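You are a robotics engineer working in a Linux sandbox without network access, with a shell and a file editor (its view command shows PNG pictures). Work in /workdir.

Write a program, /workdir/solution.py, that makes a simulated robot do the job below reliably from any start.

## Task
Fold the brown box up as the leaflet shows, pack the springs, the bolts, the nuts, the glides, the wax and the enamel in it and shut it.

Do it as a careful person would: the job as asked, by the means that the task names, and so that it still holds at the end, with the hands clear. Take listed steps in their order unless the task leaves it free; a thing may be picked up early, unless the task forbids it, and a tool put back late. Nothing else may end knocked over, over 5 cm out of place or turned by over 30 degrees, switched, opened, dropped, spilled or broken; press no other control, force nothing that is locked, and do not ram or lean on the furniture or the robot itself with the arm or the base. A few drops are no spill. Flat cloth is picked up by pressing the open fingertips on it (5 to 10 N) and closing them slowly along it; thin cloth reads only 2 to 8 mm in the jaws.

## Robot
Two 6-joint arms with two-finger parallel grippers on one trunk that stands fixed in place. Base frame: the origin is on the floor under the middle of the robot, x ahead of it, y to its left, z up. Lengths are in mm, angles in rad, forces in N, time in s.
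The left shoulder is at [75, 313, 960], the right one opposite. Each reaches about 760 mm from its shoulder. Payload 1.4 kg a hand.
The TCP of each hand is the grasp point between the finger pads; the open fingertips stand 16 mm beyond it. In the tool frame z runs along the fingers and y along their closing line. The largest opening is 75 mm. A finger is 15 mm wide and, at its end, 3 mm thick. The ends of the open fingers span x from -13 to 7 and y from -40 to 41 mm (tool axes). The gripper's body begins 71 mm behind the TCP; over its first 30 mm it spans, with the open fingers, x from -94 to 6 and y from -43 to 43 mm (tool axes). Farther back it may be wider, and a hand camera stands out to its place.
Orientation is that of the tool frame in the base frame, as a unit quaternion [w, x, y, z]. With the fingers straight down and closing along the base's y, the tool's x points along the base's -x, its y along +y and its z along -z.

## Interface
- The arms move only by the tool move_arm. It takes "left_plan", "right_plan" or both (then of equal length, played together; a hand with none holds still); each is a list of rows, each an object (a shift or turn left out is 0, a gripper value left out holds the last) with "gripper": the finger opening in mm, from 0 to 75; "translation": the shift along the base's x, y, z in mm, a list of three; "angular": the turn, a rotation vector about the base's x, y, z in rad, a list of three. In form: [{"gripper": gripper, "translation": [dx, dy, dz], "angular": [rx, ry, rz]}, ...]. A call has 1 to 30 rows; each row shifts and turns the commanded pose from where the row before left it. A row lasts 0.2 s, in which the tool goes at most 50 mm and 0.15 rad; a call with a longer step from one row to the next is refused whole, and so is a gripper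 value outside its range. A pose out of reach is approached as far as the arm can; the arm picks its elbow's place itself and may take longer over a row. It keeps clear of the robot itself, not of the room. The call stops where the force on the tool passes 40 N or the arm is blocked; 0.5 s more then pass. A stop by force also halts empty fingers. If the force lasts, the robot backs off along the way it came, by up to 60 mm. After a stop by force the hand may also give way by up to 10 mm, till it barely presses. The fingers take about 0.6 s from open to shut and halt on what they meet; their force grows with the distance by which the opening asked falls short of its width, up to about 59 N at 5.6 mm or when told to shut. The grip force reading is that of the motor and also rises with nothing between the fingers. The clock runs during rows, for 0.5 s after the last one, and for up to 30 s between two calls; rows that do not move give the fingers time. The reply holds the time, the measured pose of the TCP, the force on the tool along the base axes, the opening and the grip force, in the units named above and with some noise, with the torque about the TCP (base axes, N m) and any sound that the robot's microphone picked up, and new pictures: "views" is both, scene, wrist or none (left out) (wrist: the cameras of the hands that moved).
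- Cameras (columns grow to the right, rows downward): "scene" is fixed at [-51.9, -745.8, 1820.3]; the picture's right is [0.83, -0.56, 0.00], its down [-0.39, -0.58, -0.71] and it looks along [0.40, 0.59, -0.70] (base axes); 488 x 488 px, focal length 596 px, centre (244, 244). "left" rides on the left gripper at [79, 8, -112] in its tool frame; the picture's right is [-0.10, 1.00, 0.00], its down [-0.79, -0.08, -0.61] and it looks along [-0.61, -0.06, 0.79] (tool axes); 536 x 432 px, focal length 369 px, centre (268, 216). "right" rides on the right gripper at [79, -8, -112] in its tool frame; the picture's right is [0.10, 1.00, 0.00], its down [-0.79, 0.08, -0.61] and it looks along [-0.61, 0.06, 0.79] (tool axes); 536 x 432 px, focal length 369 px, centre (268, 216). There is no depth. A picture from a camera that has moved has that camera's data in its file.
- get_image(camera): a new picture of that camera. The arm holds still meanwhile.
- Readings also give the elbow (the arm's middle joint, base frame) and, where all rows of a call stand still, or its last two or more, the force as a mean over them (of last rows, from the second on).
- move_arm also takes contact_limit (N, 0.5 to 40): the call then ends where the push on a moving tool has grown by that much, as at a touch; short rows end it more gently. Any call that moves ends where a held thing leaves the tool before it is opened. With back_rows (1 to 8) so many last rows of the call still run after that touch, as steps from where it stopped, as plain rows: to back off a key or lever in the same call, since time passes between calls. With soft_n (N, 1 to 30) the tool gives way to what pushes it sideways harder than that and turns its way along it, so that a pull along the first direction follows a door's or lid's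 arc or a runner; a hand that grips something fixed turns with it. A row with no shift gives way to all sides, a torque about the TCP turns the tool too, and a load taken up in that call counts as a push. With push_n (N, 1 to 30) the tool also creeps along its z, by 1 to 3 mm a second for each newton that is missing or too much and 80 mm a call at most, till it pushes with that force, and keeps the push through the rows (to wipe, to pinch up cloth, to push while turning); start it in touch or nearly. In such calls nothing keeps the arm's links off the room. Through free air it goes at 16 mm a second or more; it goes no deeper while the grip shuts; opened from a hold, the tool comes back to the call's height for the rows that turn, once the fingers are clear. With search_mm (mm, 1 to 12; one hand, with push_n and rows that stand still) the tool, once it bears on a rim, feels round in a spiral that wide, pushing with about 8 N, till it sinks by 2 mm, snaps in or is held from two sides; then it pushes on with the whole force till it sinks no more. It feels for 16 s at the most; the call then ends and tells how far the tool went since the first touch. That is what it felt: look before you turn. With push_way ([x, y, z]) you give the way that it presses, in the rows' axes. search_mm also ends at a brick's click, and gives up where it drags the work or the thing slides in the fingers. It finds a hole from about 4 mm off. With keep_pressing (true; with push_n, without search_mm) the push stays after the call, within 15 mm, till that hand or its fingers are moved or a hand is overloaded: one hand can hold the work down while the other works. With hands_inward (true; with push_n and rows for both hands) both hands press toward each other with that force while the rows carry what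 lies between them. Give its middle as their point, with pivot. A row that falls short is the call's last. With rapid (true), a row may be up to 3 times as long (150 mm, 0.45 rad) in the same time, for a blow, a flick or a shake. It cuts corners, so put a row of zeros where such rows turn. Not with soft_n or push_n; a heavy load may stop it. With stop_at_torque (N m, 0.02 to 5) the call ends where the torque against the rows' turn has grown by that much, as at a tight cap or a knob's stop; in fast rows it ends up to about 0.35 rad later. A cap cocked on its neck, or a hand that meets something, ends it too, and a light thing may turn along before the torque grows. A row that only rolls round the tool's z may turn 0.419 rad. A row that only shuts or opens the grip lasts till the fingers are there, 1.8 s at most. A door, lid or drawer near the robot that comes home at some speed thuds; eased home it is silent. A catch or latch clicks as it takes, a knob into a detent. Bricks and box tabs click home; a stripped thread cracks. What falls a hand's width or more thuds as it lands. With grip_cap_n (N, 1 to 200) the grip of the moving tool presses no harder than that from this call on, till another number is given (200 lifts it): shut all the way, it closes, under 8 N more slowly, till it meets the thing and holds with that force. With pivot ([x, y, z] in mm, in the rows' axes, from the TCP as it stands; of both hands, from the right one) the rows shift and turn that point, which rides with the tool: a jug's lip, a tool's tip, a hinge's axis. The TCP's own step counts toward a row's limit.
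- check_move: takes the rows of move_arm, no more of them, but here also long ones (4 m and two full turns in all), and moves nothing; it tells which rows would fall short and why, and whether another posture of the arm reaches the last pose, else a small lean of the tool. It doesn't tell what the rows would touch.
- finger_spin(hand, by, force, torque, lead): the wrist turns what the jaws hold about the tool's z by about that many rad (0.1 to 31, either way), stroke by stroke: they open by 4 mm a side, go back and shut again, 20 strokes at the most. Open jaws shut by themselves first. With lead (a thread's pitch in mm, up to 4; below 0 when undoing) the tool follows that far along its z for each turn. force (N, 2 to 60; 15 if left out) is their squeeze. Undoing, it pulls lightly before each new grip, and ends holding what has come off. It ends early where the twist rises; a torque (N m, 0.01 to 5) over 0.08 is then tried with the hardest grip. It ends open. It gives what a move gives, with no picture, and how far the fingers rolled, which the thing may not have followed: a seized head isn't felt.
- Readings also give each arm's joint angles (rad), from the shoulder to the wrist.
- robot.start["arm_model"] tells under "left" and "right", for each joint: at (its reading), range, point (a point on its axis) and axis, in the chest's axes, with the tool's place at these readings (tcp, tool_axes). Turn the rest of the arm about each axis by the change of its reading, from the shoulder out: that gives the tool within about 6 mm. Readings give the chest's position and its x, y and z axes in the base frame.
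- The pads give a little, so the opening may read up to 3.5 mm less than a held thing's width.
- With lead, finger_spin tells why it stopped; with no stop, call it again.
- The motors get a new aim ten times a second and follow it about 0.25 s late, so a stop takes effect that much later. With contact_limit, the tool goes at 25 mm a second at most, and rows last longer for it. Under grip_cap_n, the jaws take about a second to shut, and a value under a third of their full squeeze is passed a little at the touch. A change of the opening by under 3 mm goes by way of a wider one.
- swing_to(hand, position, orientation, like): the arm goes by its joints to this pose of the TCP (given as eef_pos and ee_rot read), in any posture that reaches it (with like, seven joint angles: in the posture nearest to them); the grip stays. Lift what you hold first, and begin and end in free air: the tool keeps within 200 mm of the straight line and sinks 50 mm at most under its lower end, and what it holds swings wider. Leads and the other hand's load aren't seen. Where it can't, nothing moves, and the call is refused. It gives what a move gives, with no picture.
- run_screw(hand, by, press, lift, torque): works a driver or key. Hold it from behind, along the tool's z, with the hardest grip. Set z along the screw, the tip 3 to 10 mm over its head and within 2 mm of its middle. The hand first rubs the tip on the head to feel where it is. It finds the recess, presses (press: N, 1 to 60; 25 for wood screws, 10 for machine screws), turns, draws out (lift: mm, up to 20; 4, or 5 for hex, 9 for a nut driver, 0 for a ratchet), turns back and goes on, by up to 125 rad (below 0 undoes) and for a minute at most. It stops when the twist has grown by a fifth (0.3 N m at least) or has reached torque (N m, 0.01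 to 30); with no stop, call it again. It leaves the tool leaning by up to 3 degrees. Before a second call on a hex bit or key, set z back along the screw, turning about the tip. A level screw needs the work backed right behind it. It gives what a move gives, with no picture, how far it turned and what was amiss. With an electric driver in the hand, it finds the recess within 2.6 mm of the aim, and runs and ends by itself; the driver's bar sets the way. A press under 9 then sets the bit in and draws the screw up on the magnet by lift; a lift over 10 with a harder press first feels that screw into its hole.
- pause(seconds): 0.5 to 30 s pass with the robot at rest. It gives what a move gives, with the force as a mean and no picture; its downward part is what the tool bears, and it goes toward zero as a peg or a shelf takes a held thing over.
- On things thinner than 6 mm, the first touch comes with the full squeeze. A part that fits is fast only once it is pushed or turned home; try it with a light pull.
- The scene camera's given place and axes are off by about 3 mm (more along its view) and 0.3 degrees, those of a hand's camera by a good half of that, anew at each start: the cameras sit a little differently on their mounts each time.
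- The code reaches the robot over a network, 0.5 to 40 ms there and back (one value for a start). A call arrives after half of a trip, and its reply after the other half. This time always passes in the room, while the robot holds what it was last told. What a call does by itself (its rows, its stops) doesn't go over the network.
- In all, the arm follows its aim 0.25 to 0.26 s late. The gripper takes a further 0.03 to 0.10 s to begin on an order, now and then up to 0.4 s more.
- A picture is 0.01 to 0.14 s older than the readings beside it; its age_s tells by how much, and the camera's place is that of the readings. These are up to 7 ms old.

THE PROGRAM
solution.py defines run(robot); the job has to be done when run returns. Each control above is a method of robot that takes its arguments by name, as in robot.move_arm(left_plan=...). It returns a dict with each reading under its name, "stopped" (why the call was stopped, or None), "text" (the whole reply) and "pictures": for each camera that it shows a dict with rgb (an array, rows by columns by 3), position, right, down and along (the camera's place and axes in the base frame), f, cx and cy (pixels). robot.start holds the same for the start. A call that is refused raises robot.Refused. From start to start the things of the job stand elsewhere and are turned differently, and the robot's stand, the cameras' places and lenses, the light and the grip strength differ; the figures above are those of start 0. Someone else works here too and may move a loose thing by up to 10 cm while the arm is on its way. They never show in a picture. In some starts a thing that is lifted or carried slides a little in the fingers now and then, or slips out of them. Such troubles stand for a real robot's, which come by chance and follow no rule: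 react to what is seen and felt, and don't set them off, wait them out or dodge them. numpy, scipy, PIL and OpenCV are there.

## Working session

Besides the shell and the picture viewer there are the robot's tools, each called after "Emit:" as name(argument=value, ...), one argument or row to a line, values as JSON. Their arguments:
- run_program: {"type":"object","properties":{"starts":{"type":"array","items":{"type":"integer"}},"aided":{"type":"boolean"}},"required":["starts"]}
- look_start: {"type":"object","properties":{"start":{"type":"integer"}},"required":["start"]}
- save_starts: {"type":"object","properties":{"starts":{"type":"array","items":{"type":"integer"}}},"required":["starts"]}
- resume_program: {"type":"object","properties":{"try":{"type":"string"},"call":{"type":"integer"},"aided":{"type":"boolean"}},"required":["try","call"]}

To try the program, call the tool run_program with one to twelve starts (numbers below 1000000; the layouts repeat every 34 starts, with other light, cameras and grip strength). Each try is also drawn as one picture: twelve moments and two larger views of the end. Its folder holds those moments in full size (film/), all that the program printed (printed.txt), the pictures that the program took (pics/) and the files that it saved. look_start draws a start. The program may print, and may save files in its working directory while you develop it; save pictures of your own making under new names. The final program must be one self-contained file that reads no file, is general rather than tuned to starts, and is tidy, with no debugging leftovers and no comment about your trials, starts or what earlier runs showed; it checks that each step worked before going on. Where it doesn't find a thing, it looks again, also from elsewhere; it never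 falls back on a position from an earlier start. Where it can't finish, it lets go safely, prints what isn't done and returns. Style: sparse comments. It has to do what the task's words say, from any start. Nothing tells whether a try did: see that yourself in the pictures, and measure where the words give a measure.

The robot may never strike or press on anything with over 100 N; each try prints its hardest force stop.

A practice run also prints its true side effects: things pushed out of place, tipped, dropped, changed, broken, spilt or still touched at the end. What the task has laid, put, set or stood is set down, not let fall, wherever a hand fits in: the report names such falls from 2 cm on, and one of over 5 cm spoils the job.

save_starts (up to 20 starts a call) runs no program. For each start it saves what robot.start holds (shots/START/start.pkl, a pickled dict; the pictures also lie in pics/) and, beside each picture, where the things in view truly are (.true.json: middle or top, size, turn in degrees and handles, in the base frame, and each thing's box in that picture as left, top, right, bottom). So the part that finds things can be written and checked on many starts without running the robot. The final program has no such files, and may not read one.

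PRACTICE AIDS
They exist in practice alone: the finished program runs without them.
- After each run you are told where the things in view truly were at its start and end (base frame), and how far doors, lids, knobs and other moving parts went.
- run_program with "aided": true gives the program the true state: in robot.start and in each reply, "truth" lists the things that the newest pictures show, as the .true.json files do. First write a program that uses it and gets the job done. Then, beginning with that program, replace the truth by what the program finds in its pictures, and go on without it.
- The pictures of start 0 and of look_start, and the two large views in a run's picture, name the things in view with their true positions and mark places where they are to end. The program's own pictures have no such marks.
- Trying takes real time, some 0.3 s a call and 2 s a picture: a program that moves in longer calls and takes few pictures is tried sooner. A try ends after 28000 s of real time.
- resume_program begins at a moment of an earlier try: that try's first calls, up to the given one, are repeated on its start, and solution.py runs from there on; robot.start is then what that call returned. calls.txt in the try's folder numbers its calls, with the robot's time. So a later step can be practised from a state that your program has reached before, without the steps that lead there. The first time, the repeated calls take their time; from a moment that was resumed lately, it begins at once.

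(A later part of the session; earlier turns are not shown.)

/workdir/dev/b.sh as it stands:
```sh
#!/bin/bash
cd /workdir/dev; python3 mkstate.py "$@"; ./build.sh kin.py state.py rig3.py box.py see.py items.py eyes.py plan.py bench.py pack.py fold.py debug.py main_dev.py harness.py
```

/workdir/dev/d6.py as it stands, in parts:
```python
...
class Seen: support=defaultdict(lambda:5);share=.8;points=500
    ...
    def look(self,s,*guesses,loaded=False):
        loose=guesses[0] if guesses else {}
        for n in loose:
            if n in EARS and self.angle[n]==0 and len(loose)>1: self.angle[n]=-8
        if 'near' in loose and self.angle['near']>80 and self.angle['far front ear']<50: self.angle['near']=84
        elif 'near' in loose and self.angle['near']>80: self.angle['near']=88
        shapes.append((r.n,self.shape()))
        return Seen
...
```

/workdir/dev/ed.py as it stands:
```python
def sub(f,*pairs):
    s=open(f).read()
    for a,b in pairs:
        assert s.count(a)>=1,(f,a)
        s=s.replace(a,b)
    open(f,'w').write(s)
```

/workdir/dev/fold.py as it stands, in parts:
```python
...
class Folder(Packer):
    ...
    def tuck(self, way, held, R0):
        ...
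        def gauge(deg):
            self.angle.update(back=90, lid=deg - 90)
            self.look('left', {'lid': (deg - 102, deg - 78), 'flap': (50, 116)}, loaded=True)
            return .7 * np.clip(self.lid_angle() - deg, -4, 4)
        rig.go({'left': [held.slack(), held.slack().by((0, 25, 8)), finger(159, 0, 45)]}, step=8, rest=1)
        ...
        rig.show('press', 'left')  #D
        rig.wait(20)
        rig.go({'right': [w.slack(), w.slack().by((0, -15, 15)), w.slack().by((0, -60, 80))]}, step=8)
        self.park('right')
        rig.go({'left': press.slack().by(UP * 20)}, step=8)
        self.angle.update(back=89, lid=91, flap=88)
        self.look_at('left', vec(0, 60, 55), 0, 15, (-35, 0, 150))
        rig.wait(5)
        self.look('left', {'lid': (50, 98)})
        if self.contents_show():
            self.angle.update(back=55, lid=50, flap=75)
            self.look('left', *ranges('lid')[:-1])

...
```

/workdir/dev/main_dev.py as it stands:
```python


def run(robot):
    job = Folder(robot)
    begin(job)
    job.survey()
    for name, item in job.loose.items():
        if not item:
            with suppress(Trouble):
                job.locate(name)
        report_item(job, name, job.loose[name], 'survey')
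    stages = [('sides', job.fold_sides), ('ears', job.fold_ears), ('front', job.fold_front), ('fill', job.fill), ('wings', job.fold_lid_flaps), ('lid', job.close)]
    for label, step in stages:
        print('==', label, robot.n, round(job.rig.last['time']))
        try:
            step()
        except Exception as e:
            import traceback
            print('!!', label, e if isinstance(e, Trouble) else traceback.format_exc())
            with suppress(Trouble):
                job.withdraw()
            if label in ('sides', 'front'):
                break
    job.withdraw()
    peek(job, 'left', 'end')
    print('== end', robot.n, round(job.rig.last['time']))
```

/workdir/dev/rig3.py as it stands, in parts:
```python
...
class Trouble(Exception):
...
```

```bash
cd /workdir/dev; cat see.py; cat lk.py t36.py; ls looks | head -30
```

```text
CUT, FOLD, BOARD = range(3)
BOARD_TOP = 751.
BOARD_OUTLINE = np.array(both_halves([(170, -511.6), (170, 347.3)]))
NAMES = list(PARTS)
PARENT = np.array([NAMES.index(PARTS[n][0] or n) for n in NAMES])
MOVES = np.linalg.matrix_power(np.eye(len(NAMES)) + np.eye(len(NAMES))[PARENT], 4) > 0


def edge_samples(step=8):
    """Points along the blank's cut edges and creases and the board's rim: place, tangent, outward normal, panel, kind."""
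    rows = []

    def on_crease(a, b, name):
        _, hinge, u, _ = PARTS[name]
        return name != 'base' and abs((np.array([a, b]) - hinge[:2]) @ u[:2]).max() < .1

    for k, (name, outline) in enumerate([(n, PARTS[n][3]) for n in NAMES] + [(None, BOARD_OUTLINE)]):
        for a, b in zip(outline, np.roll(outline, -1, 0)):
            if name and any(on_crease(a, b, n) for n in NAMES if PARTS[n][0] == name):
                continue
            kind = BOARD if not name else FOLD if on_crease(a, b, name) else CUT
            t, n = unit(b - a), int(np.linalg.norm(b - a) / step)
            rows += [(*a + (b - a) * (j + .5) / n, 1.5 * bool(name), *t, 0, t[1], -t[0], 0, k * bool(name), kind) for j in range(n)]
    rows = np.array(rows)
    return rows[:, :3], rows[:, 3:6], rows[:, 6:9], rows[:, 9].astype(int), rows[:, 10].astype(int)


EDGE_P, EDGE_T, EDGE_N, EDGE_PANEL, EDGE_KIND = edge_samples()


def dot(a, b):
    return (a * b).sum(-1)


class View:
    """A picture with its camera's place c and axes R in the base frame, known to within `doubt` (mm, degrees)."""

    def __init__(self, picture, c, R, doubt, arms=(), solids=()):
        self.rgb, self.c, self.R, self.doubt = picture['rgb'], c, R, doubt
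        self.f, self.centre = picture['f'], vec(picture['cx'], picture['cy']) - .5
        light = np.log(self.rgb.astype(np.float32) + 8)
        red, yellow = [c - np.percentile(c[::4, ::4], 15) for c in (light[..., 0] - light[..., 1], light[..., 1] - light[..., 2])]
        self.tint = cv2.blur(np.dstack([red, yellow]), (3, 3))
        self.arms = np.zeros(red.shape, np.uint8)
        for balls in arms:
            uv, depth = self.project(balls[:, :3])
            for (u, v), z, r in zip(uv, depth, balls[:, 3]):
                if z > 2 * r:
                    cv2.circle(self.arms, (int(u), int(v)), int(self.f * r / z * .9), 1, -1)
        for points in solids:
            uv, depth = self.project(points)
            if depth.min() > 20:
                cv2.fillConvexPoly(self.arms, cv2.convexHull(uv.astype(np.int32)), 1)
        dark = (self.rgb.max(2) < 105) & (np.linalg.norm(self.tint, axis=2) < .3)
        hidden = cv2.dilate(cv2.morphologyEx(dark.astype(np.uint8), cv2.MORPH_OPEN, np.ones((5, 5))), np.ones((7, 7))) | self.arms
        self.planes = np.dstack([light.mean(2), red, yellow + red / 2, hidden]).astype(np.float32)

    def project(self, P):
        d = (P - self.c) @ self.R
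        return self.centre + self.f * d[..., :2] / np.maximum(d[..., 2:], 1), d[..., 2]

    def slope(self, P):
        """Pixels per mm: how the pictures of points follow them."""
        d = (P - self.c) @ self.R
        z = np.maximum(d[:, 2], 1)[:, None, None]
        return self.f / z * (self.R.T[:2] - d[:, :2, None] * self.R[:, 2] / z)

    def on_level(self, uv, z):
        rays = np.c_[(uv - self.centre) / self.f, np.ones(len(uv))] @ self.R.T
        return self.c + rays * (z - self.c[2]) / np.minimum(rays[:, 2:], -.05)

    def inside(self, uv, margin=3):
        return ((uv > margin) & (uv < vec(*self.rgb.shape[1::-1]) - 1 - margin)).all(-1)

    def sample(self, uv):
        uv = uv.astype(np.float32)
        return cv2.remap(self.planes, uv[..., 0], uv[..., 1], cv2.INTER_LINEAR, borderMode=cv2.BORDER_CONSTANT, borderValue=(4, 0, 0, 1))


def covered(placed, P, eye):
    """Whether a panel stands between each point and the eye."""
    hit = np.zeros(len(P), bool)
    length = np.linalg.norm(eye - P, axis=1)
    for name, (Q, t) in placed.items():
        a, b = (P - t) @ Q, (eye - t) @ Q
        k = (1.5 - a[:, 2]) / (b[2] - a[:, 2] + 1e-9)
        m = np.flatnonzero((k * length > 4) & (k < 1))
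        hit[m] |= within(PARTS[name][3], a[m] + k[m, None] * (b - a[m]))
    return hit


class Edges:
    """The model's visible edges in one view, and how edge-like the picture is up to `half` pixels to either side."""

    def __init__(self, view, o, F, angles, chosen, half):
        placed = frames(angles)
        Qs, ts = [np.array([placed[n][i] for n in NAMES]) for i in (0, 1)]
        k = np.flatnonzero(chosen)
        panel, kind = EDGE_PANEL[k], EDGE_KIND[k]
        P, T, N = [np.einsum('nij,nj->ni', Qs[panel], a[k]) for a in (EDGE_P, EDGE_T, EDGE_N)]
        P += ts[panel]
        eye = F.T @ (view.c - o)
        up, under = Qs[panel, :, 2], Qs[PARENT[panel], :, 2]
        face = np.sign(dot(eye - P, up))
        cut_face = (kind == CUT) & (dot(eye - P, N) > 0)
        bend = dot(up, under)
        inner = (face > 0) & (dot(eye - P, under) > 0)
        corner = (up + under) * np.where(inner, 1.5 / (1.001 + bend), -1.5 / np.sqrt(2.001 + 2 * bend))[:, None]
        P += corner * (kind == FOLD)[:, None] + up * (1.5 * face * ((kind == CUT) & ~cut_face))[:, None]
        uv, depth = view.project(P @ F.T + o)
        m = np.flatnonzero(view.inside(uv) & (depth > 60))
        m = m[~covered(placed, P[m], eye)]
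        slope = view.slope(P[m] @ F.T + o) @ F
        along = np.einsum('nij,nj->ni', slope, T[m])
        stride = np.linalg.norm(along, axis=1)
        along /= stride[:, None]
        across = along[:, ::-1] * (1, -1)
        across *= np.sign(np.einsum('ni,nij,nj->n', across, slope, N[m]) + 1e-9)[:, None]
        self.view, self.index, self.P, self.uv, self.across, self.half = view, k[m], P[m], uv[m], across, half
        self.pull = np.einsum('ni,nij->nj', across, slope)
        self.weight = np.minimum(stride * .8, 1)
        self.joints = [(Qs[j] @ PARTS[n][1] + ts[j], Qs[j] @ np.cross(PARTS[n][2], UP)) for j, n in enumerate(NAMES)]
        self.eye = eye
        self.score = np.zeros((len(m), 2 * half + 1))
        self.clear = np.zeros(len(m), bool)
        if len(m):
            width = abs(dot(self.pull, up[m])) * 3 * cut_face[m]
            self.measure(along, kind[m], width, (kind[m] == FOLD) & (bend[m] > .93), abs(dot(self.pull, N[m])))

    def measure(self, along, kind, width, flat, scale):
        pad = 10
        offsets = np.arange(-self.half - pad, self.half + pad + 1)
        line = self.uv[:, None] + offsets[:, None] * self.across[:, None]
        light, red, yellow, hidden = np.mean([self.view.sample(line + a * along[:, None]) for a in (-4, -2, 0, 2, 4)], 0).transpose(2, 0, 1)
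        step = np.hypot(smooth(light, 1.1, 1, order=1) / .025, np.minimum(smooth(red, 1.3, 1, order=1), 0) / .012)
        step[kind == BOARD] = -smooth(yellow[kind == BOARD], 1.2, 1, order=1) / .04
        sizes = vec(1.2, 1.8, 2.7, 4)
        size = sizes[abs(np.log((scale[:, None] + .01) * 1.8 / sizes)).argmin(1)]
        for s in set(size[flat]):
            m = flat & (size == s)
            step[m] = smooth(light[m] - light[m].mean(1, keepdims=True), s, 1, order=2) * s * s / .015
        step = np.maximum(step, 0)
        hidden = smooth(hidden, 1.5, 1) > .02
        step = (step / (1 + step) * ~hidden).astype(np.float32)
        rows, cols = np.mgrid[:len(step), pad:len(offsets) - pad].astype(np.float32)
        apart = np.where(width > .7, np.clip(width, 2.2, 14), 0)[:, None].astype(np.float32) / 2
        self.score = (cv2.remap(step, cols - apart, rows, cv2.INTER_LINEAR) + cv2.remap(step, cols + apart, rows, cv2.INTER_LINEAR)) / 2
        self.clear = ~hidden[:, pad + self.half]

    def box_rates(self):
        """Pixels by which each edge moves per mm or degree: the box's shift and turn, then each crease."""
        rates = np.array([dot(self.pull, np.cross(axis, self.P - hinge)) for hinge, axis in self.joints]).T * MOVES[EDGE_PANEL[self.index]]
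        rates[:, 0] = np.cross(self.P, self.pull)[:, 2]
        return np.c_[self.pull[:, :2], np.radians(rates)]

    def camera_rates(self):
        return -np.c_[self.pull, np.radians(np.cross(self.P - self.eye, self.pull))]

    def peaks(self, window):
        """For each point the offset of the best edge within its window, and its weight."""
        offsets = np.arange(-self.half, self.half + 1)
        k = (self.score * np.exp(-.5 * (offsets / np.reshape(window, (-1, 1))) ** 2))[:, 1:-1].argmax(1) + 1
        for _ in range(2):
            a, b, c = [self.score[np.arange(len(k)), k + j] for j in (-1, 0, 1)]
            k = np.clip(k + (c > b) - (a > b) * 1, 1, 2 * self.half - 1)
        a, b, c = [self.score[np.arange(len(k)), k + j] for j in (-1, 0, 1)]
        return offsets[k] + np.clip(.5 * (a - c) / np.minimum(a - 2 * b + c, -1e-6), -1, 1), self.weight * self.clear * np.clip(3 * b - .75, 0, 1)

    def support(self, shifts=None):
        """How well the picture bears the edges out, also for several sets of pixel shifts."""
        if shifts is None:
            return (self.weight * self.clear) @ (self.score.max(1) - .45)
        k = np.clip(np.rint(shifts).astype(int) + self.half, 0, 2 * self.half)
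        return self.score[np.arange(len(self.score)), k] @ self.weight


def robust_step(rates, misses, weights, noise, prior, home):
    """A Gauss-Newton step that discounts outliers and is drawn toward `home`; also the covariance."""
    x = np.zeros(len(prior))
    for _ in range(5):
        w = weights / (noise ** 2 + (misses - rates @ x) ** 2)
        cover = np.linalg.inv(rates.T @ (rates * w[:, None]) + np.diag(prior ** -2.))
        x = cover @ (rates.T @ (w * misses) + home / prior ** 2)
    return x, cover


def fit_camera(view, o, F, angles, sweep=0):
    """Moves a view's camera till the box and the board fit its picture. Gives the covariance and the number of edge points."""
    everything = EDGE_KIND >= 0
    if sweep:
        best, upright = (-1e9,), view.R
        for roll in np.arange(-sweep, sweep + .1, 1.5):
            view.R = upright @ rz(np.radians(roll))
            e = Edges(view, o, F, angles, everything, int(view.f * np.radians(sweep) * 2))
            e.score = smooth(e.score, 1.5, 1)
            e.score -= e.score.mean(1, keepdims=True)
            pans = grid(*[np.arange(-sweep, sweep + .1, .3)] * 2, (0,)) @ view.R.T
            support = e.support(pans @ F @ e.camera_rates()[:, 3:].T)
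            best = max(best, (support.max(), turn(np.radians(pans[support.argmax()])) @ view.R), key=lambda b: b[0])
        view.R = best[1]
    moved = np.zeros(6)
    for half in (12, 9, 6, 4, 3, 3):
        e = Edges(view, o, F, angles, everything, half)
        misses, weights = e.peaks(half * .7)
        x, cover = robust_step(e.camera_rates(), misses, weights, half / 4 + .3, np.repeat((15, 5), 3), -moved)
        moved += x
        view.c, view.R = view.c + F @ x[:3], turn(F @ np.radians(x[3:])) @ view.R
    return cover, weights[abs(misses) < 1.5].sum()


class Sighting:
    """The box's place and crease angles, fitted to some views from what they last were.

    loose names the creases that may have turned far, each with its range; the free ones may have turned a little."""

    def __init__(self, views, o, F, angles, loose, free, stray):
        self.views, self.o, self.F, self.angle = views, o, F, dict(angles)
        self.support = {}
        card = EDGE_KIND != BOARD
        waiting = [NAMES.index(name) for name in loose]
        self.slide(card & ~MOVES[EDGE_PANEL][:, waiting].any(1), stray)
        for name, (low, high) in loose.items():
            k = waiting.pop(0)
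            own = card & MOVES[EDGE_PANEL, k] & ~MOVES[EDGE_PANEL][:, waiting].any(1) & ((EDGE_PANEL != k) | (EDGE_KIND == CUT))
            trials = np.arange(low, high + 1, 2.)
            support = vec(*[sum(e.support() for e in self.edges(own, 1, **{name: deg})) for deg in trials])
            k = (support - (abs(trials - angles[name]) / 40)).argmax()
            self.angle[name], self.support[name] = trials[k], support[k]
        self.refine(card, vec(3, 3, .7, *[4 if name in loose else 3 if name in free else .7 for name in NAMES[1:]]))

    def edges(self, chosen, half, **changes):
        return [Edges(v, self.o, self.F, {**self.angle, **changes}, chosen, half) for v in self.views]

    def move(self, x):
        self.o, self.F = self.o + self.F @ (*x[:2], 0), self.F @ rz(np.radians(x[2]))

    def slide(self, chosen, stray):
        steps = np.linspace(-stray, stray, 21)
        trials = grid(steps, steps, steps[::4] / 8)
        support = -((trials / (stray, stray, stray / 8)) ** 2).sum(1) * 4
        for e in self.edges(chosen, int(3.5 * stray)):
            e.score = smooth(e.score, stray / 8, 1)
            support += e.support(trials @ e.box_rates()[:, :3].T)
        self.move(trials[support.argmax()])

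    def refine(self, chosen, doubt):
        prior = np.concatenate([doubt] + [np.repeat(v.doubt, 3) for v in self.views])
        moved, cover = np.zeros(len(prior)), np.diag((prior / 2.5) ** 2)
        for _ in range(4):
            rates, misses, weights, noise = [], [], [], []
            for i, e in enumerate(self.edges(chosen, 12)):
                J = np.zeros((len(e.P), len(prior)))
                J[:, :len(doubt)] = e.box_rates()
                J[:, len(doubt) + 6 * i:][:, :6] = e.camera_rates()
                miss, weight = e.peaks(np.sqrt(6 + 3 * dot(J @ cover, J)))
                rates, misses, weights, noise = rates + [J], misses + [miss], weights + [weight], noise + [np.sqrt(.6 + dot(e.pull, e.pull))]
            rates, misses, weights, noise = [np.concatenate(a) for a in (rates, misses, weights, noise)]
            x, cover = robust_step(rates, misses, weights, noise, prior, -moved)
            moved[:len(doubt)] += x[:len(doubt)] * np.r_[1, 1, 1, doubt[3:] > 1]
            self.move(x)
            for name, deg, room in zip(NAMES[1:], x[3:], doubt[3:]):
                self.angle[name] += deg * (room > 1)
        self.doubt = dict(zip(['x', 'y'] + NAMES, np.sqrt(np.diag(cover))))
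        self.points = weights[abs(misses - rates @ x) < noise].sum()
        self.share = self.points / max(1, sum(e.weight @ e.clear for e in self.edges(chosen, 1)))


def find_box(view, o, F, angles):
    """The place and axes at which the box's cut edges best fit a picture, up to a hand's width from the given ones."""
    light, red = [cv2.GaussianBlur(view.planes[..., k], (0, 0), 1.3) / unit_step for k, unit_step in ((0, .025), (1, .012))]
    slopes = np.dstack([np.gradient(plane, axis=axis) for plane in (light, red) for axis in (1, 0)])
    shifts, best = grid(*[np.arange(-120, 121, 5.)] * 2, (0,)), (-1,)
    for yaw in np.arange(-24, 25, 1.5):
        G = F @ swivel(UP, yaw)
        e = Edges(view, o, G, angles, EDGE_KIND == CUT, 1)
        uv = view.project((e.P @ G.T + o)[:, None] + shifts)[0].astype(np.float32)
        g = cv2.remap(slopes, uv[..., 0], uv[..., 1], cv2.INTER_LINEAR)
        step = np.hypot(*[dot(g[..., k:k + 2], e.across[:, None]) for k in (0, 2)])
        score = e.weight @ (step / (1 + step)) / e.weight.sum()
        best = max(best, (score.max(), o + shifts[score.argmax()], G), key=lambda b: b[0])
    return best[1:]


def find_board(view):
    """The blank's origin and axes, from where a picture shows the packing board."""
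    best = (-1,)
    low, high = BOARD_OUTLINE.min(0), BOARD_OUTLINE.max(0)
    size = np.rint((high - low) / 5).astype(int)[::-1]
    for yaw in np.arange(-12, 12.1, 1.5):
        F = rz(np.radians(yaw))
        P = grid(np.arange(-900, 900, 5.), np.arange(0, 1000, 5.), (BOARD_TOP,))[:, [1, 0, 2]].reshape(200, 360, 3) @ F.T
        _, _, yellow, hidden = view.sample(view.project(P)[0]).transpose(2, 0, 1)
        seen = 1 - hidden
        inner, outer, wide = [[cv2.boxFilter(a, -1, tuple(size + k), normalize=False, borderType=cv2.BORDER_CONSTANT) for a in (yellow.clip(-.1, .6) * seen, seen)] for k in (-12, 0, 12)]
        score = (outer[0] - inner[0]) / (outer[1] - inner[1] + 300) - (wide[0] - outer[0] + 60) / (wide[1] - outer[1] + 300)
        best = max(best, (score.max(), P.reshape(-1, 3)[score.argmax()] - F @ (*(low + high) / 2, 0), F), key=lambda b: b[0])
    return best


def fingertip(rgb, guess):
    """The apex of the dark finger near a pixel, or nan where it doesn't stand out."""
    u, v = np.rint(guess).astype(int) - 22
    grey = cv2.resize(rgb[v:v + 45, u:u + 45].mean(2).astype(np.float32), None, fx=4, fy=4)
    dark, light = np.percentile(grey, 4), np.percentile(grey[:24], 10)
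    labels = cv2.connectedComponents((grey < (dark + light) / 2).astype(np.uint8))[1]
    rows, cols = np.nonzero(labels == np.bincount(labels[-1], labels[-1] > 0).argmax())
    cap = cols[rows < rows.min() + 10]
    if light < dark + 50 or np.ptp(cap) > 48:
        return np.full(2, np.nan)
    return (vec(cap.mean(), rows.min() - .5) + .5) / 4 - .5 + (u, v)
import sys,glob,pickle,time
from tools import load,sheet
exec(open('/workdir/solution.py').read())
np.set_printoptions(precision=1,suppress=True,linewidth=200)
def looks(f,pics=True):
    run,k=f.split('/')[-1][:-4].split('_')
    D=pickle.load(open(f,'rb'))
    P={n:o.get('pictures') for n,name,_,o in load(f'{run}_start{k}') if name!='mark'} if pics else None
    for d in D:
        d['k']=k
        if pics: d['mk']=lambda d=d:[View(P[n][cam],c,R,doubt,arms) for n,cam,c,R,doubt,arms in d['views']]
    return D
def err(d,o,F): return np.r_[(o-d['to'])[:2],np.degrees(log(F@d['tF'].T)[2])]
exec(open('/workdir/dev/lk.py').read())
rng=np.random.default_rng(0)
for k in ('18','6'):
  D=looks(f'/workdir/dev/looks/055_{k}.pkl')
  for i,d in enumerate(D):
    bad=np.hypot(*err(d,*d['got'][:2])[:2])>6
    if not bad and i%5: continue
    V=d['mk']();out=[]
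    for shift in ([0] if bad else [0,1]):
        o=d['o']+shift*level(rng.uniform(0,360))*20
        for stray in (7,26):
            t=time.time();s=Sighting(V,o,d['F'],d['got'][2],{},d['free'],stray);e=err(d,s.o,s.F)
            out.append(f'{np.hypot(*e[:2]):4.1f} p{s.points:.0f} {s.share:.2f}')
    print(k,d['n'],'BAD' if bad else '   ',' | '.join(out),f'{time.time()-t:.1f}s')
055_1.pkl
055_11.pkl
055_14.pkl
055_17.pkl
055_18.pkl
055_19.pkl
055_2.pkl
055_6.pkl
```

```bash
cd /workdir/dev; ./s.sh 055 lid 6 | cut -c1-220 | tail -60; cat s.sh p.sh
```

```text
#### 6
== lid 755 2073
 plan beside 12.333333333333334
760 look 179 0.65 err [4.6 -0.8] 0.1 OFF {far: 89/84.6, top: 88/94.0, inner: 92/85.2, flap: 73/63.0, farF: 90/-63.7, farB: -3/-41.3} NEW {top: 94.0, inner: 85.2}
766 peek back {back: 0.0, lid: 4.8, near wing: 88.5, farF: -67.4}
770 look 166 0.48 err [0.5 -3.3] -0.7 {back: 37/0.0 s2, lid: -16/-2.1 s16} OFF {top: 88/94.1, inner: 92/85.1, flap: 73/63.5, far wing: 110/103.4, farF: 90/-67.4, farB: -3
 plan beside 9.0
780 look 97 0.76 err [2.8 -8.9] -0.6 {lid: 62/65.2 s12, flap: 59/63.7 s5} OFF {top: 88/94.8, inner: 92/84.4, back: 95/90.5, far wing: 110/103.2, farF: 90/-67.2, farB: -3/
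784 look 80 0.76 err [4.1 -5.8] 0.2 {lid: 74/75.3 s12, flap: 74/106.8 s4} OFF {top: 88/94.8, inner: 92/84.4, far wing: 110/103.2, farF: 90/-64.3, farB: -3/-41.2} NEW {bac
787 peek lid {lid: 85.4, flap: 91.4}
789 peek lid {back: 87.9, lid: 94.2, flap: 85.6}
797 look 127 0.58 err [4.4 -9 ] -0.4 {lid: 78/94.0 s23} OFF {top: 88/94.7, inner: 92/84.5, near wing: 93/88.1, far wing: 110/103.2, farF: 90/-64.2, farB: -3/-41.1} NEW {f
 plan beside 9.0
809 look 94 0.58 err [4.9 -3.1] -0.3 {lid: 84/94.3 s13, flap: 101/85.4 s7} OFF {top: 88/94.7, inner: 92/84.5, near wing: 96/88.1, far wing: 110/103.1, farF: 90/-63.9, far
813 look 101 0.59 err [1.5 -10.8] -0.2 {lid: 88/93.4 s11, flap: 73/86.5 s8} OFF {top: 88/94.7, inner: 92/84.6, near wing: 100/88.1, far wing: 110/103.1, farF: 90/-63.9, f
816 peek lid {lid: 92.2}
818 peek lid {back: 89.3, lid: 92.7}
826 look 143 0.68 err [2.5 -6.6] -0.2 {lid: 64/92.8 s18} OFF {top: 88/94.6, inner: 92/84.6, back: 95/87.6, flap: 95/86.9, near wing: 94/88.1, far wing: 110/103.1, farF: 9
 plan beside 9.0
840 look 96 0.62 err [2.6 -2.6] -0.1 {lid: 85/94.3 s14, flap: 100/85.4 s7} OFF {top: 88/94.6, inner: 92/84.6, near wing: 97/88.1, far wing: 110/103.0, farF: 90/-63.8, far
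844 look 106 0.64 err [1.1 3.5] 1.3 {lid: 89/93.2 s12, flap: 73/86.7 s8} OFF {top: 88/94.6, inner: 92/84.6, near wing: 101/88.1, far wing: 110/103.0, farF: 90/-63.8, farB
847 peek lid {lid: 91.2}
849 peek lid {back: 88.9, lid: 93.2}
857 look 114 0.66 err [0.2 10 ] 0.5 {lid: 88/93.3 s21} OFF {top: 88/94.6, inner: 92/84.6, back: 94/87.6, near wing: 106/88.1, far wing: 110/103.0, farF: 90/-63.8, farB: -
860 peek end {near: 89.8, far: 85.0, front: 89.5, top: 94.6, inner: 84.6, back: 87.6, lid: 93.3, flap: 86.5, near wing: 88.1, far wing: 103.0, nearF: 89.7, nearB: 89.5, f
#!/bin/bash
# s.sh RUN stage [starts]: the looks, peeks and plans of one stage
r=$1; st=$2; shift 2
for d in $( [ $# -gt 0 ] && for k in "$@"; do echo /workdir/runs/${r}_start$k; done || ls -d /workdir/runs/${r}_start* ); do echo "#### $d" | sed 's/.*start/#### /'
awk -v s="$st" '/^== /{on=($2==s)} on' $d/out.txt | grep -vE ' at \[|fit ' | sed -E "s/'//g; s/ OFF \{\}//; s/ NEW \{\}//; s/ tilt 0 / /; s/\{\} ?//; s/ +/ /g; s/\[ /[/g; s/ front ear/F/g; s/ back ear/B/g; s/ z \[.*//; s/moved \[[^]]*\] //; s/\. / /g" | cut -c1-${W:-170}; done
#!/bin/bash
cd /workdir/runs; d=$(ls -d ${1:-0}* | tail -1); cut -c1-${2:-170} $d/out.txt
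```

```bash
cd /workdir/runs; for d in 055_start*; do echo $d $(stat -c '%w' $d/out.txt | cut -c12-19) $(stat -c '%y' $d/out.txt | cut -c12-19) $(tail -1 $d/out.txt) $(ls $d/pics | grep -c png); done; ls 055_start8; head -5 055_start8/calls.txt; nproc; free -g
```

```text
055_start1 03:38:43 04:28:35 == end 728 1923 199
055_start11 03:38:49 04:28:56 == end 707 1942 215
055_start14 03:38:16 04:28:31 == end 770 2005 227
055_start17 03:38:11 04:32:51 == end 806 2227 242
055_start18 03:38:20 04:37:11 == end 906 2348 252
055_start19 03:37:39 04:49:11 == end 1227 2946 286
055_start2 03:37:44 04:41:02 == end 894 2473 259
055_start3 03:38:44 03:47:22 == end 85 311 51
055_start6 03:37:42 04:40:13 == end 860 2433 259
055_start7 03:38:56 03:49:43 <run_path>.Trouble: the arms would meet 37
055_start8 03:37:35 04:27:34 == end 723 1939 213
055_start9 03:38:08 04:33:01 == end 837 2291 250
calls.txt
film
film.png
log.pkl
out.txt
pics
printed.txt
solution.py
1 2.7 s move_arm
2 6.6 s move_arm
3 7.3 s move_arm
4 12.2 s move_arm
5 16.6 s move_arm
2
               total        used        free      shared  buff/cache   available
Mem:               3           0           3           0           0           3
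Swap:              0           0           0
```

```bash
cd /workdir/dev; export OMP_NUM_THREADS=1 OPENBLAS_NUM_THREADS=1
python3 - <<'EOF'
from ed import sub
sub('fold.py',("""            self.look('left', {'lid': (deg - 102, deg - 78), 'flap': (50, 116)}, loaded=True)
""","""            if self.look('left', {'lid': (deg - 102, deg - 78), 'flap': (50, 116)}, loaded=True).share < .5:
                raise Trouble('the lid has not come over')
"""),
("self.look('left', {'lid': (50, 98)})","self.look('left', {}, {'lid': (50, 98)})"))
sub('main_dev.py',("print('==', label, robot.n, round(job.rig.last['time']))","print('==', label, robot.n, round(job.rig.last['time']), 'cpu', round(time.process_time()), time.strftime('%H:%M:%S'))"),
("print('== end', robot.n, round(job.rig.last['time']))","print('== end', robot.n, round(job.rig.last['time']), 'cpu', round(time.process_time()), time.strftime('%H:%M:%S'))"),
("def run(robot):\n","def run(robot):\n    import time\n"))
EOF
./b.sh; head -30 kin.py; cat eyes.py; sed -n 60,200p items.py
```

```text
import re
from contextlib import suppress
from copy import copy
from functools import lru_cache
from itertools import product

import numpy as np
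import cv2
from scipy.ndimage import gaussian_filter1d as smooth
from scipy.optimize import least_squares
from scipy.spatial.distance import cdist
from scipy.spatial.transform import Rotation as Rot

DOWN = np.diag([-1.0, 1.0, -1.0])
LIMITS = np.array([[-2.58, 3.02], [-1.535, 2.059], [0.035, 3.054], [-1.535, 1.535], [0.035, 3.106], [-2.059, 2.059]])
UPPER, FORE, FORE_BEND, WRIST = 264.0, 252.3, 0.2403, 74.0
TCP_OFF = np.array([44.0, 0.0, 166.4])
SIGN = {'left': 1.0, 'right': -1.0}


def vec(*a):
    return np.array(a, float)


def turn(v):
    return cv2.Rodrigues(np.asarray(v, float))[0]


def log(R):
    return Rot.from_matrix(R).as_rotvec()


# joint offsets, shift and turn of the arm's foot, shift and turn of the camera's mount (mm, degrees)
ARM_DOUBT = vec(.5, .7, .7, 3, 3, 3, 10, 10, 10, .2, 1, .8, 1.8, 1.8, 1.8, .2, .2, .2)
FLAT = dict.fromkeys(PARTS, 0.)


def camera_pose(picture):
    return vec(*picture['position']), np.array([picture[k] for k in ('right', 'down', 'along')]).T


class Shot:
    """A hand camera's newest picture, with the readings beside it."""

    def __init__(self, rig, s, loaded=False):
        self.side, self.picture, self.q, self.grip = s, rig.last['pictures'][s], rig.q(s), rig.last[s + '_grip_width']
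        self.load, self.other = rig.strain(s) if loaded else 0, rig.balls(OTHER[s])
        (p, R), (c, C) = fk(s, self.q), camera_pose(self.picture)
        self.mount = R.T @ (c - p), R.T @ C

    def mounted(self, x):
        return self.mount[0] + x[12:15], turn(np.radians(x[15:])) @ self.mount[1]

    def camera(self, x):
        (p, R), (c, C) = true_pose(self.side, self.q, x, self.load), self.mounted(x)
        return p + R @ c, R @ C

    def view(self, x, doubt=(.4, .12), screens=()):
        p, R = true_pose(self.side, self.q, x, self.load)
        finger = np.r_[FINGER + (1, -1, 1), FINGER + (1, 2, 1)] + (0, self.grip / 2, 0)
        solids = [part * (1, m, 1) for m in (1, -1) for part in (finger[finger[:, 2] > -20], finger[finger[:, 2] < 0])]
        solids.append(grid((-94, 7), (-52, 52), (-60, -90)))
        return View(self.picture, *self.camera(x), doubt, [self.other], [P @ R.T + p for P in solids] + list(screens))

    def tips(self, x):
        c, C = self.mounted(x)
        d = (grid((6,), (-1, 1), (16,)) * (1, self.grip / 2 + 1.9, 1) - c) @ C
        return vec(self.picture['cx'], self.picture['cy']) - .5 + self.picture['f'] * d[:, :2] / d[:, 2:]

    def match(self, x, o, F, sweep):
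        """Finds from the flat blank where the camera truly was."""
        view = self.view(x)
        cover, self.points = fit_camera(view, o, F, FLAT, sweep)
        axes = np.kron(np.eye(2), F.T)
        self.found, self.scale = (view.c, view.R), np.linalg.solve(np.linalg.cholesky(2 * cover + np.diag(np.repeat((.3, .004), 3))), axes)

    def miss(self, x):
        c, R = self.camera(x)
        return self.scale @ np.r_[c - self.found[0], np.degrees(log(R @ self.found[1].T))]


def calibrate(shots, o, F):
    """An arm's calibration from its pictures of the flat blank and of its own fingertips, and how many of them agree."""
    x = np.zeros(18)
    tips = np.array([[fingertip(shot.picture['rgb'], uv) - uv for uv in shot.tips(x)] for shot in shots])
    tips = np.ma.median(np.ma.masked_invalid(tips), 0).filled(np.nan) + shots[0].tips(x)

    def misses(x, used):
        return np.concatenate([shot.miss(x) for shot in used] + [x / ARM_DOUBT, np.nan_to_num(shots[0].tips(x) - tips).ravel() / .7])
    for sweep, loss, used in ((9, 'soft_l1', shots[:6]), (1.5, 'soft_l1', shots), (0, 'cauchy', shots)):
        for shot in used:
            shot.match(x, o, F, sweep)
        used = [shot for shot in used if shot.points > 25]
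        x = least_squares(misses, x, args=(used,), loss=loss, f_scale=1.5, x_scale=ARM_DOUBT, max_nfev=20, ftol=1e-3).x
        print('  cal', sweep, [f'{shot.points:.0f}/{np.linalg.norm(shot.miss(x)):.1f}' for shot in used], x, (shots[0].tips(x) - tips).ravel())  #D
    return x, sum(np.linalg.norm(shot.miss(x)) < 6 for shot in used)


def find_blank(view):
    """The flat blank's origin and axes as a picture shows them, with the view's camera fitted to these; None if in doubt."""
    given = copy(view)
    _, o, F = find_board(view)
    fit_camera(view, o, F, FLAT, 1.5)
    back, middle, front = given.on_level(view.project(grid((0,), (-300, 0, 200), (0,)) @ F.T + o)[0], BOARD_TOP)
    o, F = middle, rz(np.arctan2(*(front - back)[:2] * (-1, 1)))
    view.c, view.R = given.c, given.R
    points = fit_camera(view, o, F, FLAT, 1)[1]
    print('  blank', o, np.degrees(log(F)[2]), points, view.c - given.c)  #D
    return (o, F) if points > 60 else None
    xy = ((P - o) @ F)[:, :2]
    outside = np.maximum(BOARD_OUTLINE.min(0) - xy, xy - BOARD_OUTLINE.max(0)).max(1)
    return BOARD_TOP - np.clip(outside * 3 - 6, 0, 11) + 3 * (abs(xy - (0, -140)) < (152, 250)).all(1)


def coloured_blobs(view, name):
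    """Picture outlines of the item's colour; those that may belong together are joined."""
    bearing, least, spread = HUES[name]
    along, across = [view.tint @ level(bearing + k)[:2].astype(np.float32) for k in (0, 90)]
    mask = cv2.morphologyEx(((along > least) & (abs(across) < along * spread)).astype(np.uint8), cv2.MORPH_CLOSE, np.ones((3, 3)))
    contours = cv2.findContours(cv2.morphologyEx(mask, cv2.MORPH_OPEN, np.ones((3, 3))), cv2.RETR_EXTERNAL, cv2.CHAIN_APPROX_NONE)[0]
    blobs = [(view.on_level(c[:, 0], BOARD_TOP + 8), c[:, 0]) for c in contours]
    blobs = [(P.mean(0), uv) for P, uv in blobs if 10 < np.ptp(P, axis=0).max() < ITEMS[name][0] * 1.5 + 25]
    return [np.concatenate([uv for p, uv in blobs if np.linalg.norm(p - place) < ITEMS[name][0] * .7]) for place, _ in blobs]


def banded_blobs(view):
    """Picture outlines of two dark ends with a light label between them, as the springs show."""
    P = grid(np.arange(-800, 800, 3.), np.arange(60, 900, 3.), (BOARD_TOP + 10,))[:, [1, 0, 2]].reshape(280, -1, 3)
    uv = view.project(P)[0]
    light, _, yellow, _ = cv2.blur(view.sample(uv), (3, 3)).transpose(2, 0, 1)
    uv = uv.astype(np.float32)
    unseen = cv2.remap(view.arms, uv[..., 0], uv[..., 1], cv2.INTER_NEAREST, borderValue=1).astype(np.float32)
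    lit, dark = np.pad(light - 9 * unseen - np.maximum(yellow - .3, 0), 24), np.pad(light + 9 * unseen, 24, constant_values=9)
    scores = []
    for yaw in range(0, 180, 10):
        def at(plane, xs, ys):
            return [plane[24 + i:, 24 + j:][:len(P), :P.shape[1]] for i, j, _ in np.rint(grid(xs, ys, (0,)) @ rz(np.radians(yaw)).T / 3).astype(int)]
        ends = np.max(at(dark, (-38, 38), (-13, 13)), 0)
        around = np.mean(np.minimum(at(dark, (-38, 38), (-40, 40)) + at(dark, (-64, 64), (0,)), ends + .6), 0)
        scores.append(np.minimum(np.min(at(lit, (-15, 15), (-13, 13)), 0) - ends, (around - ends) * 2) + np.mean(at(lit, (-19, 19), (-17, 17)), 0) / 9 - np.mean(at(dark, (-31, 31, -44, 44), (-18, 18)), 0).clip(0, 6) / 9)
    k, i, j = np.unravel_index(np.argmax(scores), np.shape(scores))
    if scores[k][i, j] < .5:
        return []
    R, mask = rz(np.radians(10 * k)), np.zeros_like(view.arms)
    for end in (-1, 1):
        core, room = [view.project(grid(vec(*xs) * end, ys, zs) @ R.T + P[i, j])[0] for xs, ys, zs in (((34, 38, 42), (-12, -4, 4, 12), (0,)), ((24, 58), (-32, 32), (-14, 2)))]
        shade = np.median(view.sample(core[None])[0, :, 0])
        mask |= cv2.fillConvexPoly(np.zeros_like(mask), cv2.convexHull(room.astype(np.int32)), 1) & (view.planes[..., 0] < shade + .19)
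    uv = cv2.findNonZero(cv2.morphologyEx(mask & ~view.arms, cv2.MORPH_OPEN, np.ones((3, 3))))
    return [] if uv is None else [cv2.convexHull(uv)[:, 0]]


def outlines(view, name, board, z):
    """Where a picture shows something like the item: (place, picture outline, how far its area is off)."""
    length, width, height = ITEMS[name]
    found = []
    for uv in coloured_blobs(view, name) if name in HUES else banded_blobs(view):
        moments = cv2.moments(cv2.convexHull(view.on_level(uv, z)[:, :2].astype(np.float32)))
        place = vec(moments['m10'], moments['m01'], z * moments['m00']) / max(moments['m00'], 1)
        slant = np.linalg.norm((view.c - place)[:2]) / (view.c - place)[2]
        share = moments['m00'] / (length * width * (.79 if is_round(name) else 1) + slant * height * (length + width) / 2)
        x, y, _ = (place - board[0]) @ board[1]
        if .5 < share < 1.5 and -340 < x < 340 and -760 < y < 560 and view.arms[uv[:, 1], uv[:, 0]].mean() < .4:
            found.append((place, uv, abs(share - 1)))
    return found


def at_rest(name, p, R0, floor):
    """An item at p (x, y, turn) in the board's frame, on a level floor or, with None, leaning on the board's rim; and how far that is from possible."""
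    R = rz(p[2] / 40) @ R0
    skin = ITEM_SKIN[name] @ R.T
    beyond = np.r_[BOARD_OUTLINE.min(0) - p[:2], p[:2] - BOARD_OUTLINE.max(0)]
    out, d = COMPASS[(12, 18, 0, 6)[beyond.argmax()]], beyond.max()
    extent, c = (skin[:, :2] @ out).max(), vec(*p[:2], (floor or 0) - skin[:, 2].min())
    if floor is not None:
        return c, R, max(0, extent - d - 2 if floor < 0 else d - 1)
    Q, rim = turn(vec(-out[1], out[0], 0) * np.arcsin(11 / max(d + extent, 14))), vec(*p[:2] - out * d, 0)
    return Q @ (c - rim) + rim, Q @ R, max(0, -d - 5, d - extent)


def fit_item(name, sightings, board, box, height):
    """The resting pose whose silhouettes match (view, outline) pairs best, and the mismatch. The last pair counts most for the place."""
    o, F = board
    bounds = []
    for view, uv in sightings:
        reach = uv @ COMPASS.T
        rim = uv[reach.argmax(0)]
        clear = view.inside(rim) & (view.sample((rim + 2 * COMPASS)[None])[0, :, 3] < (.5 if name in HUES else 2))
        clear &= cv2.dilate(view.arms, np.ones((7, 7)))[rim[:, 1], rim[:, 0]] == 0
        scale = np.linalg.norm(view.c - view.on_level(rim, BOARD_TOP).mean(0)) / view.f
        weight = clear / (.7 + .6 / scale)
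        pan = COMPASS * weight[:, None] * (.5 if view is sightings[-1][0] else 2) / scale
        bounds.append((view, reach.max(0) + (.3 if name in HUES else .8), weight, np.linalg.inv(np.linalg.cholesky(np.eye(len(pan)) + pan @ pan.T))))
    (x, y), (a, b), yaw = cv2.minAreaRect(((view.on_level(uv, BOARD_TOP + height + 8) - o) @ F)[:, :2].astype(np.float32))
    on_card = (abs((x, y) - ((box - o) @ F)[:2] - (0, -122)) < (112, 226)).all()
    floors, doubt = ((max(height, 3),), (200, 6, 5, 5)) if on_card else ((0, None, -11), (200, 1, 1.5, 1.5))

    def pose(p, R0, floor):
        c, R, wrong = at_rest(name, p[:3] + (x, y, 0), R0, floor)
        return Item(name, c + UP * p[3], turn((*p[4:] / 40, 0)) @ R, sightings).out_of(o, F), wrong

    def misses(p, R0, floor):
        item, wrong = pose(p, R0, floor)
        skin, k = item.skin(), abs(item.R[2]).argmax()
        upper = (skin - item.c) @ item.R[:, k] * item.R[2, k] > -1
        out = [p[2:] / doubt, [wrong / 1.5]]
        for view, seen, weight, whiten in bounds:
            reach = view.project(skin)[0] @ COMPASS.T - seen
            # a shaded flank may be missing from the outline
            least = np.clip(0, reach[upper].max(0), reach.max(0))
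            miss = whiten @ ((least + 1.5 * np.tanh((reach.max(0) - least) / 3)) * weight)
            out.append(np.sign(miss) * np.sqrt(2 * np.log1p(miss ** 2 / 2)))
        return np.concatenate(out)
    headings = [rz(np.radians(yaw + 90 * (a < b) + k)) for k in (0, 60, 120)]
    starts = [(0, R0) for R0 in headings[:1 if is_round(name) else 3]] + [(2 if is_round(name) else 6, R0 @ rx(np.pi / 2)) for R0 in headings[:3 if is_round(name) else 1]]
    fits = [(least_squares(misses, np.zeros(6), args=(R0, floor), max_nfev=12, x_scale=3, ftol=1e-2), price, R0, floor)
            for price, R0 in starts for floor in floors if at_rest(name, vec(x, y, 0), R0, floor)[2] < 20 and not (price and floor is None)]
    fit, _, R0, floor = min(fits, key=lambda f: f[0].cost + f[1])
    return pose(fit.x, R0, floor)[0], fit.cost / max(sum((b[2] > 0).sum() for b in bounds) - 6, .1)


def find_item(name, views, board, box, known=None):
    """The item that most of the views agree on, or None. What was seen of it before helps, unless it has been moved."""
    height = known.skin()[:, 2].min() - BOARD_TOP if known else 0
    height *= 0 < height < 30
    seen = [(place, view, uv, off) for view in views for place, uv, off in outlines(view, name, board, BOARD_TOP + height + 8)]
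    groups = [{id(view): (off, view, uv) for p, view, uv, off in sorted(seen, key=lambda a: -a[3]) if np.linalg.norm(p - place) < 25} for place, *_ in seen]
    tried = []
    for group in sorted(groups, key=lambda g: -sum(1 - off for off, _, _ in g.values())):
        sightings = [(view, uv) for _, view, uv in sorted(group.values(), key=lambda a: a[0])[3::-1]]
        if len(tried) < 4 and not any(uv is other for other in tried for _, uv in sightings):
            view, uv = sightings[-1]
            there = known and np.linalg.norm((view.on_level(uv, known.c[2]).mean(0) - known.c)) < 15
            for earlier in (known.sightings[-3:], []) if there else ([],):
                item, misfit = fit_item(name, earlier + sightings, board, box, height)
                print('   fit', name, len(earlier), len(group), item.c, f'tilt {item.tilt():.0f} misfit {misfit:.2f}')  #D
                if misfit < .7:
                    return item
            tried.append(uv)
```

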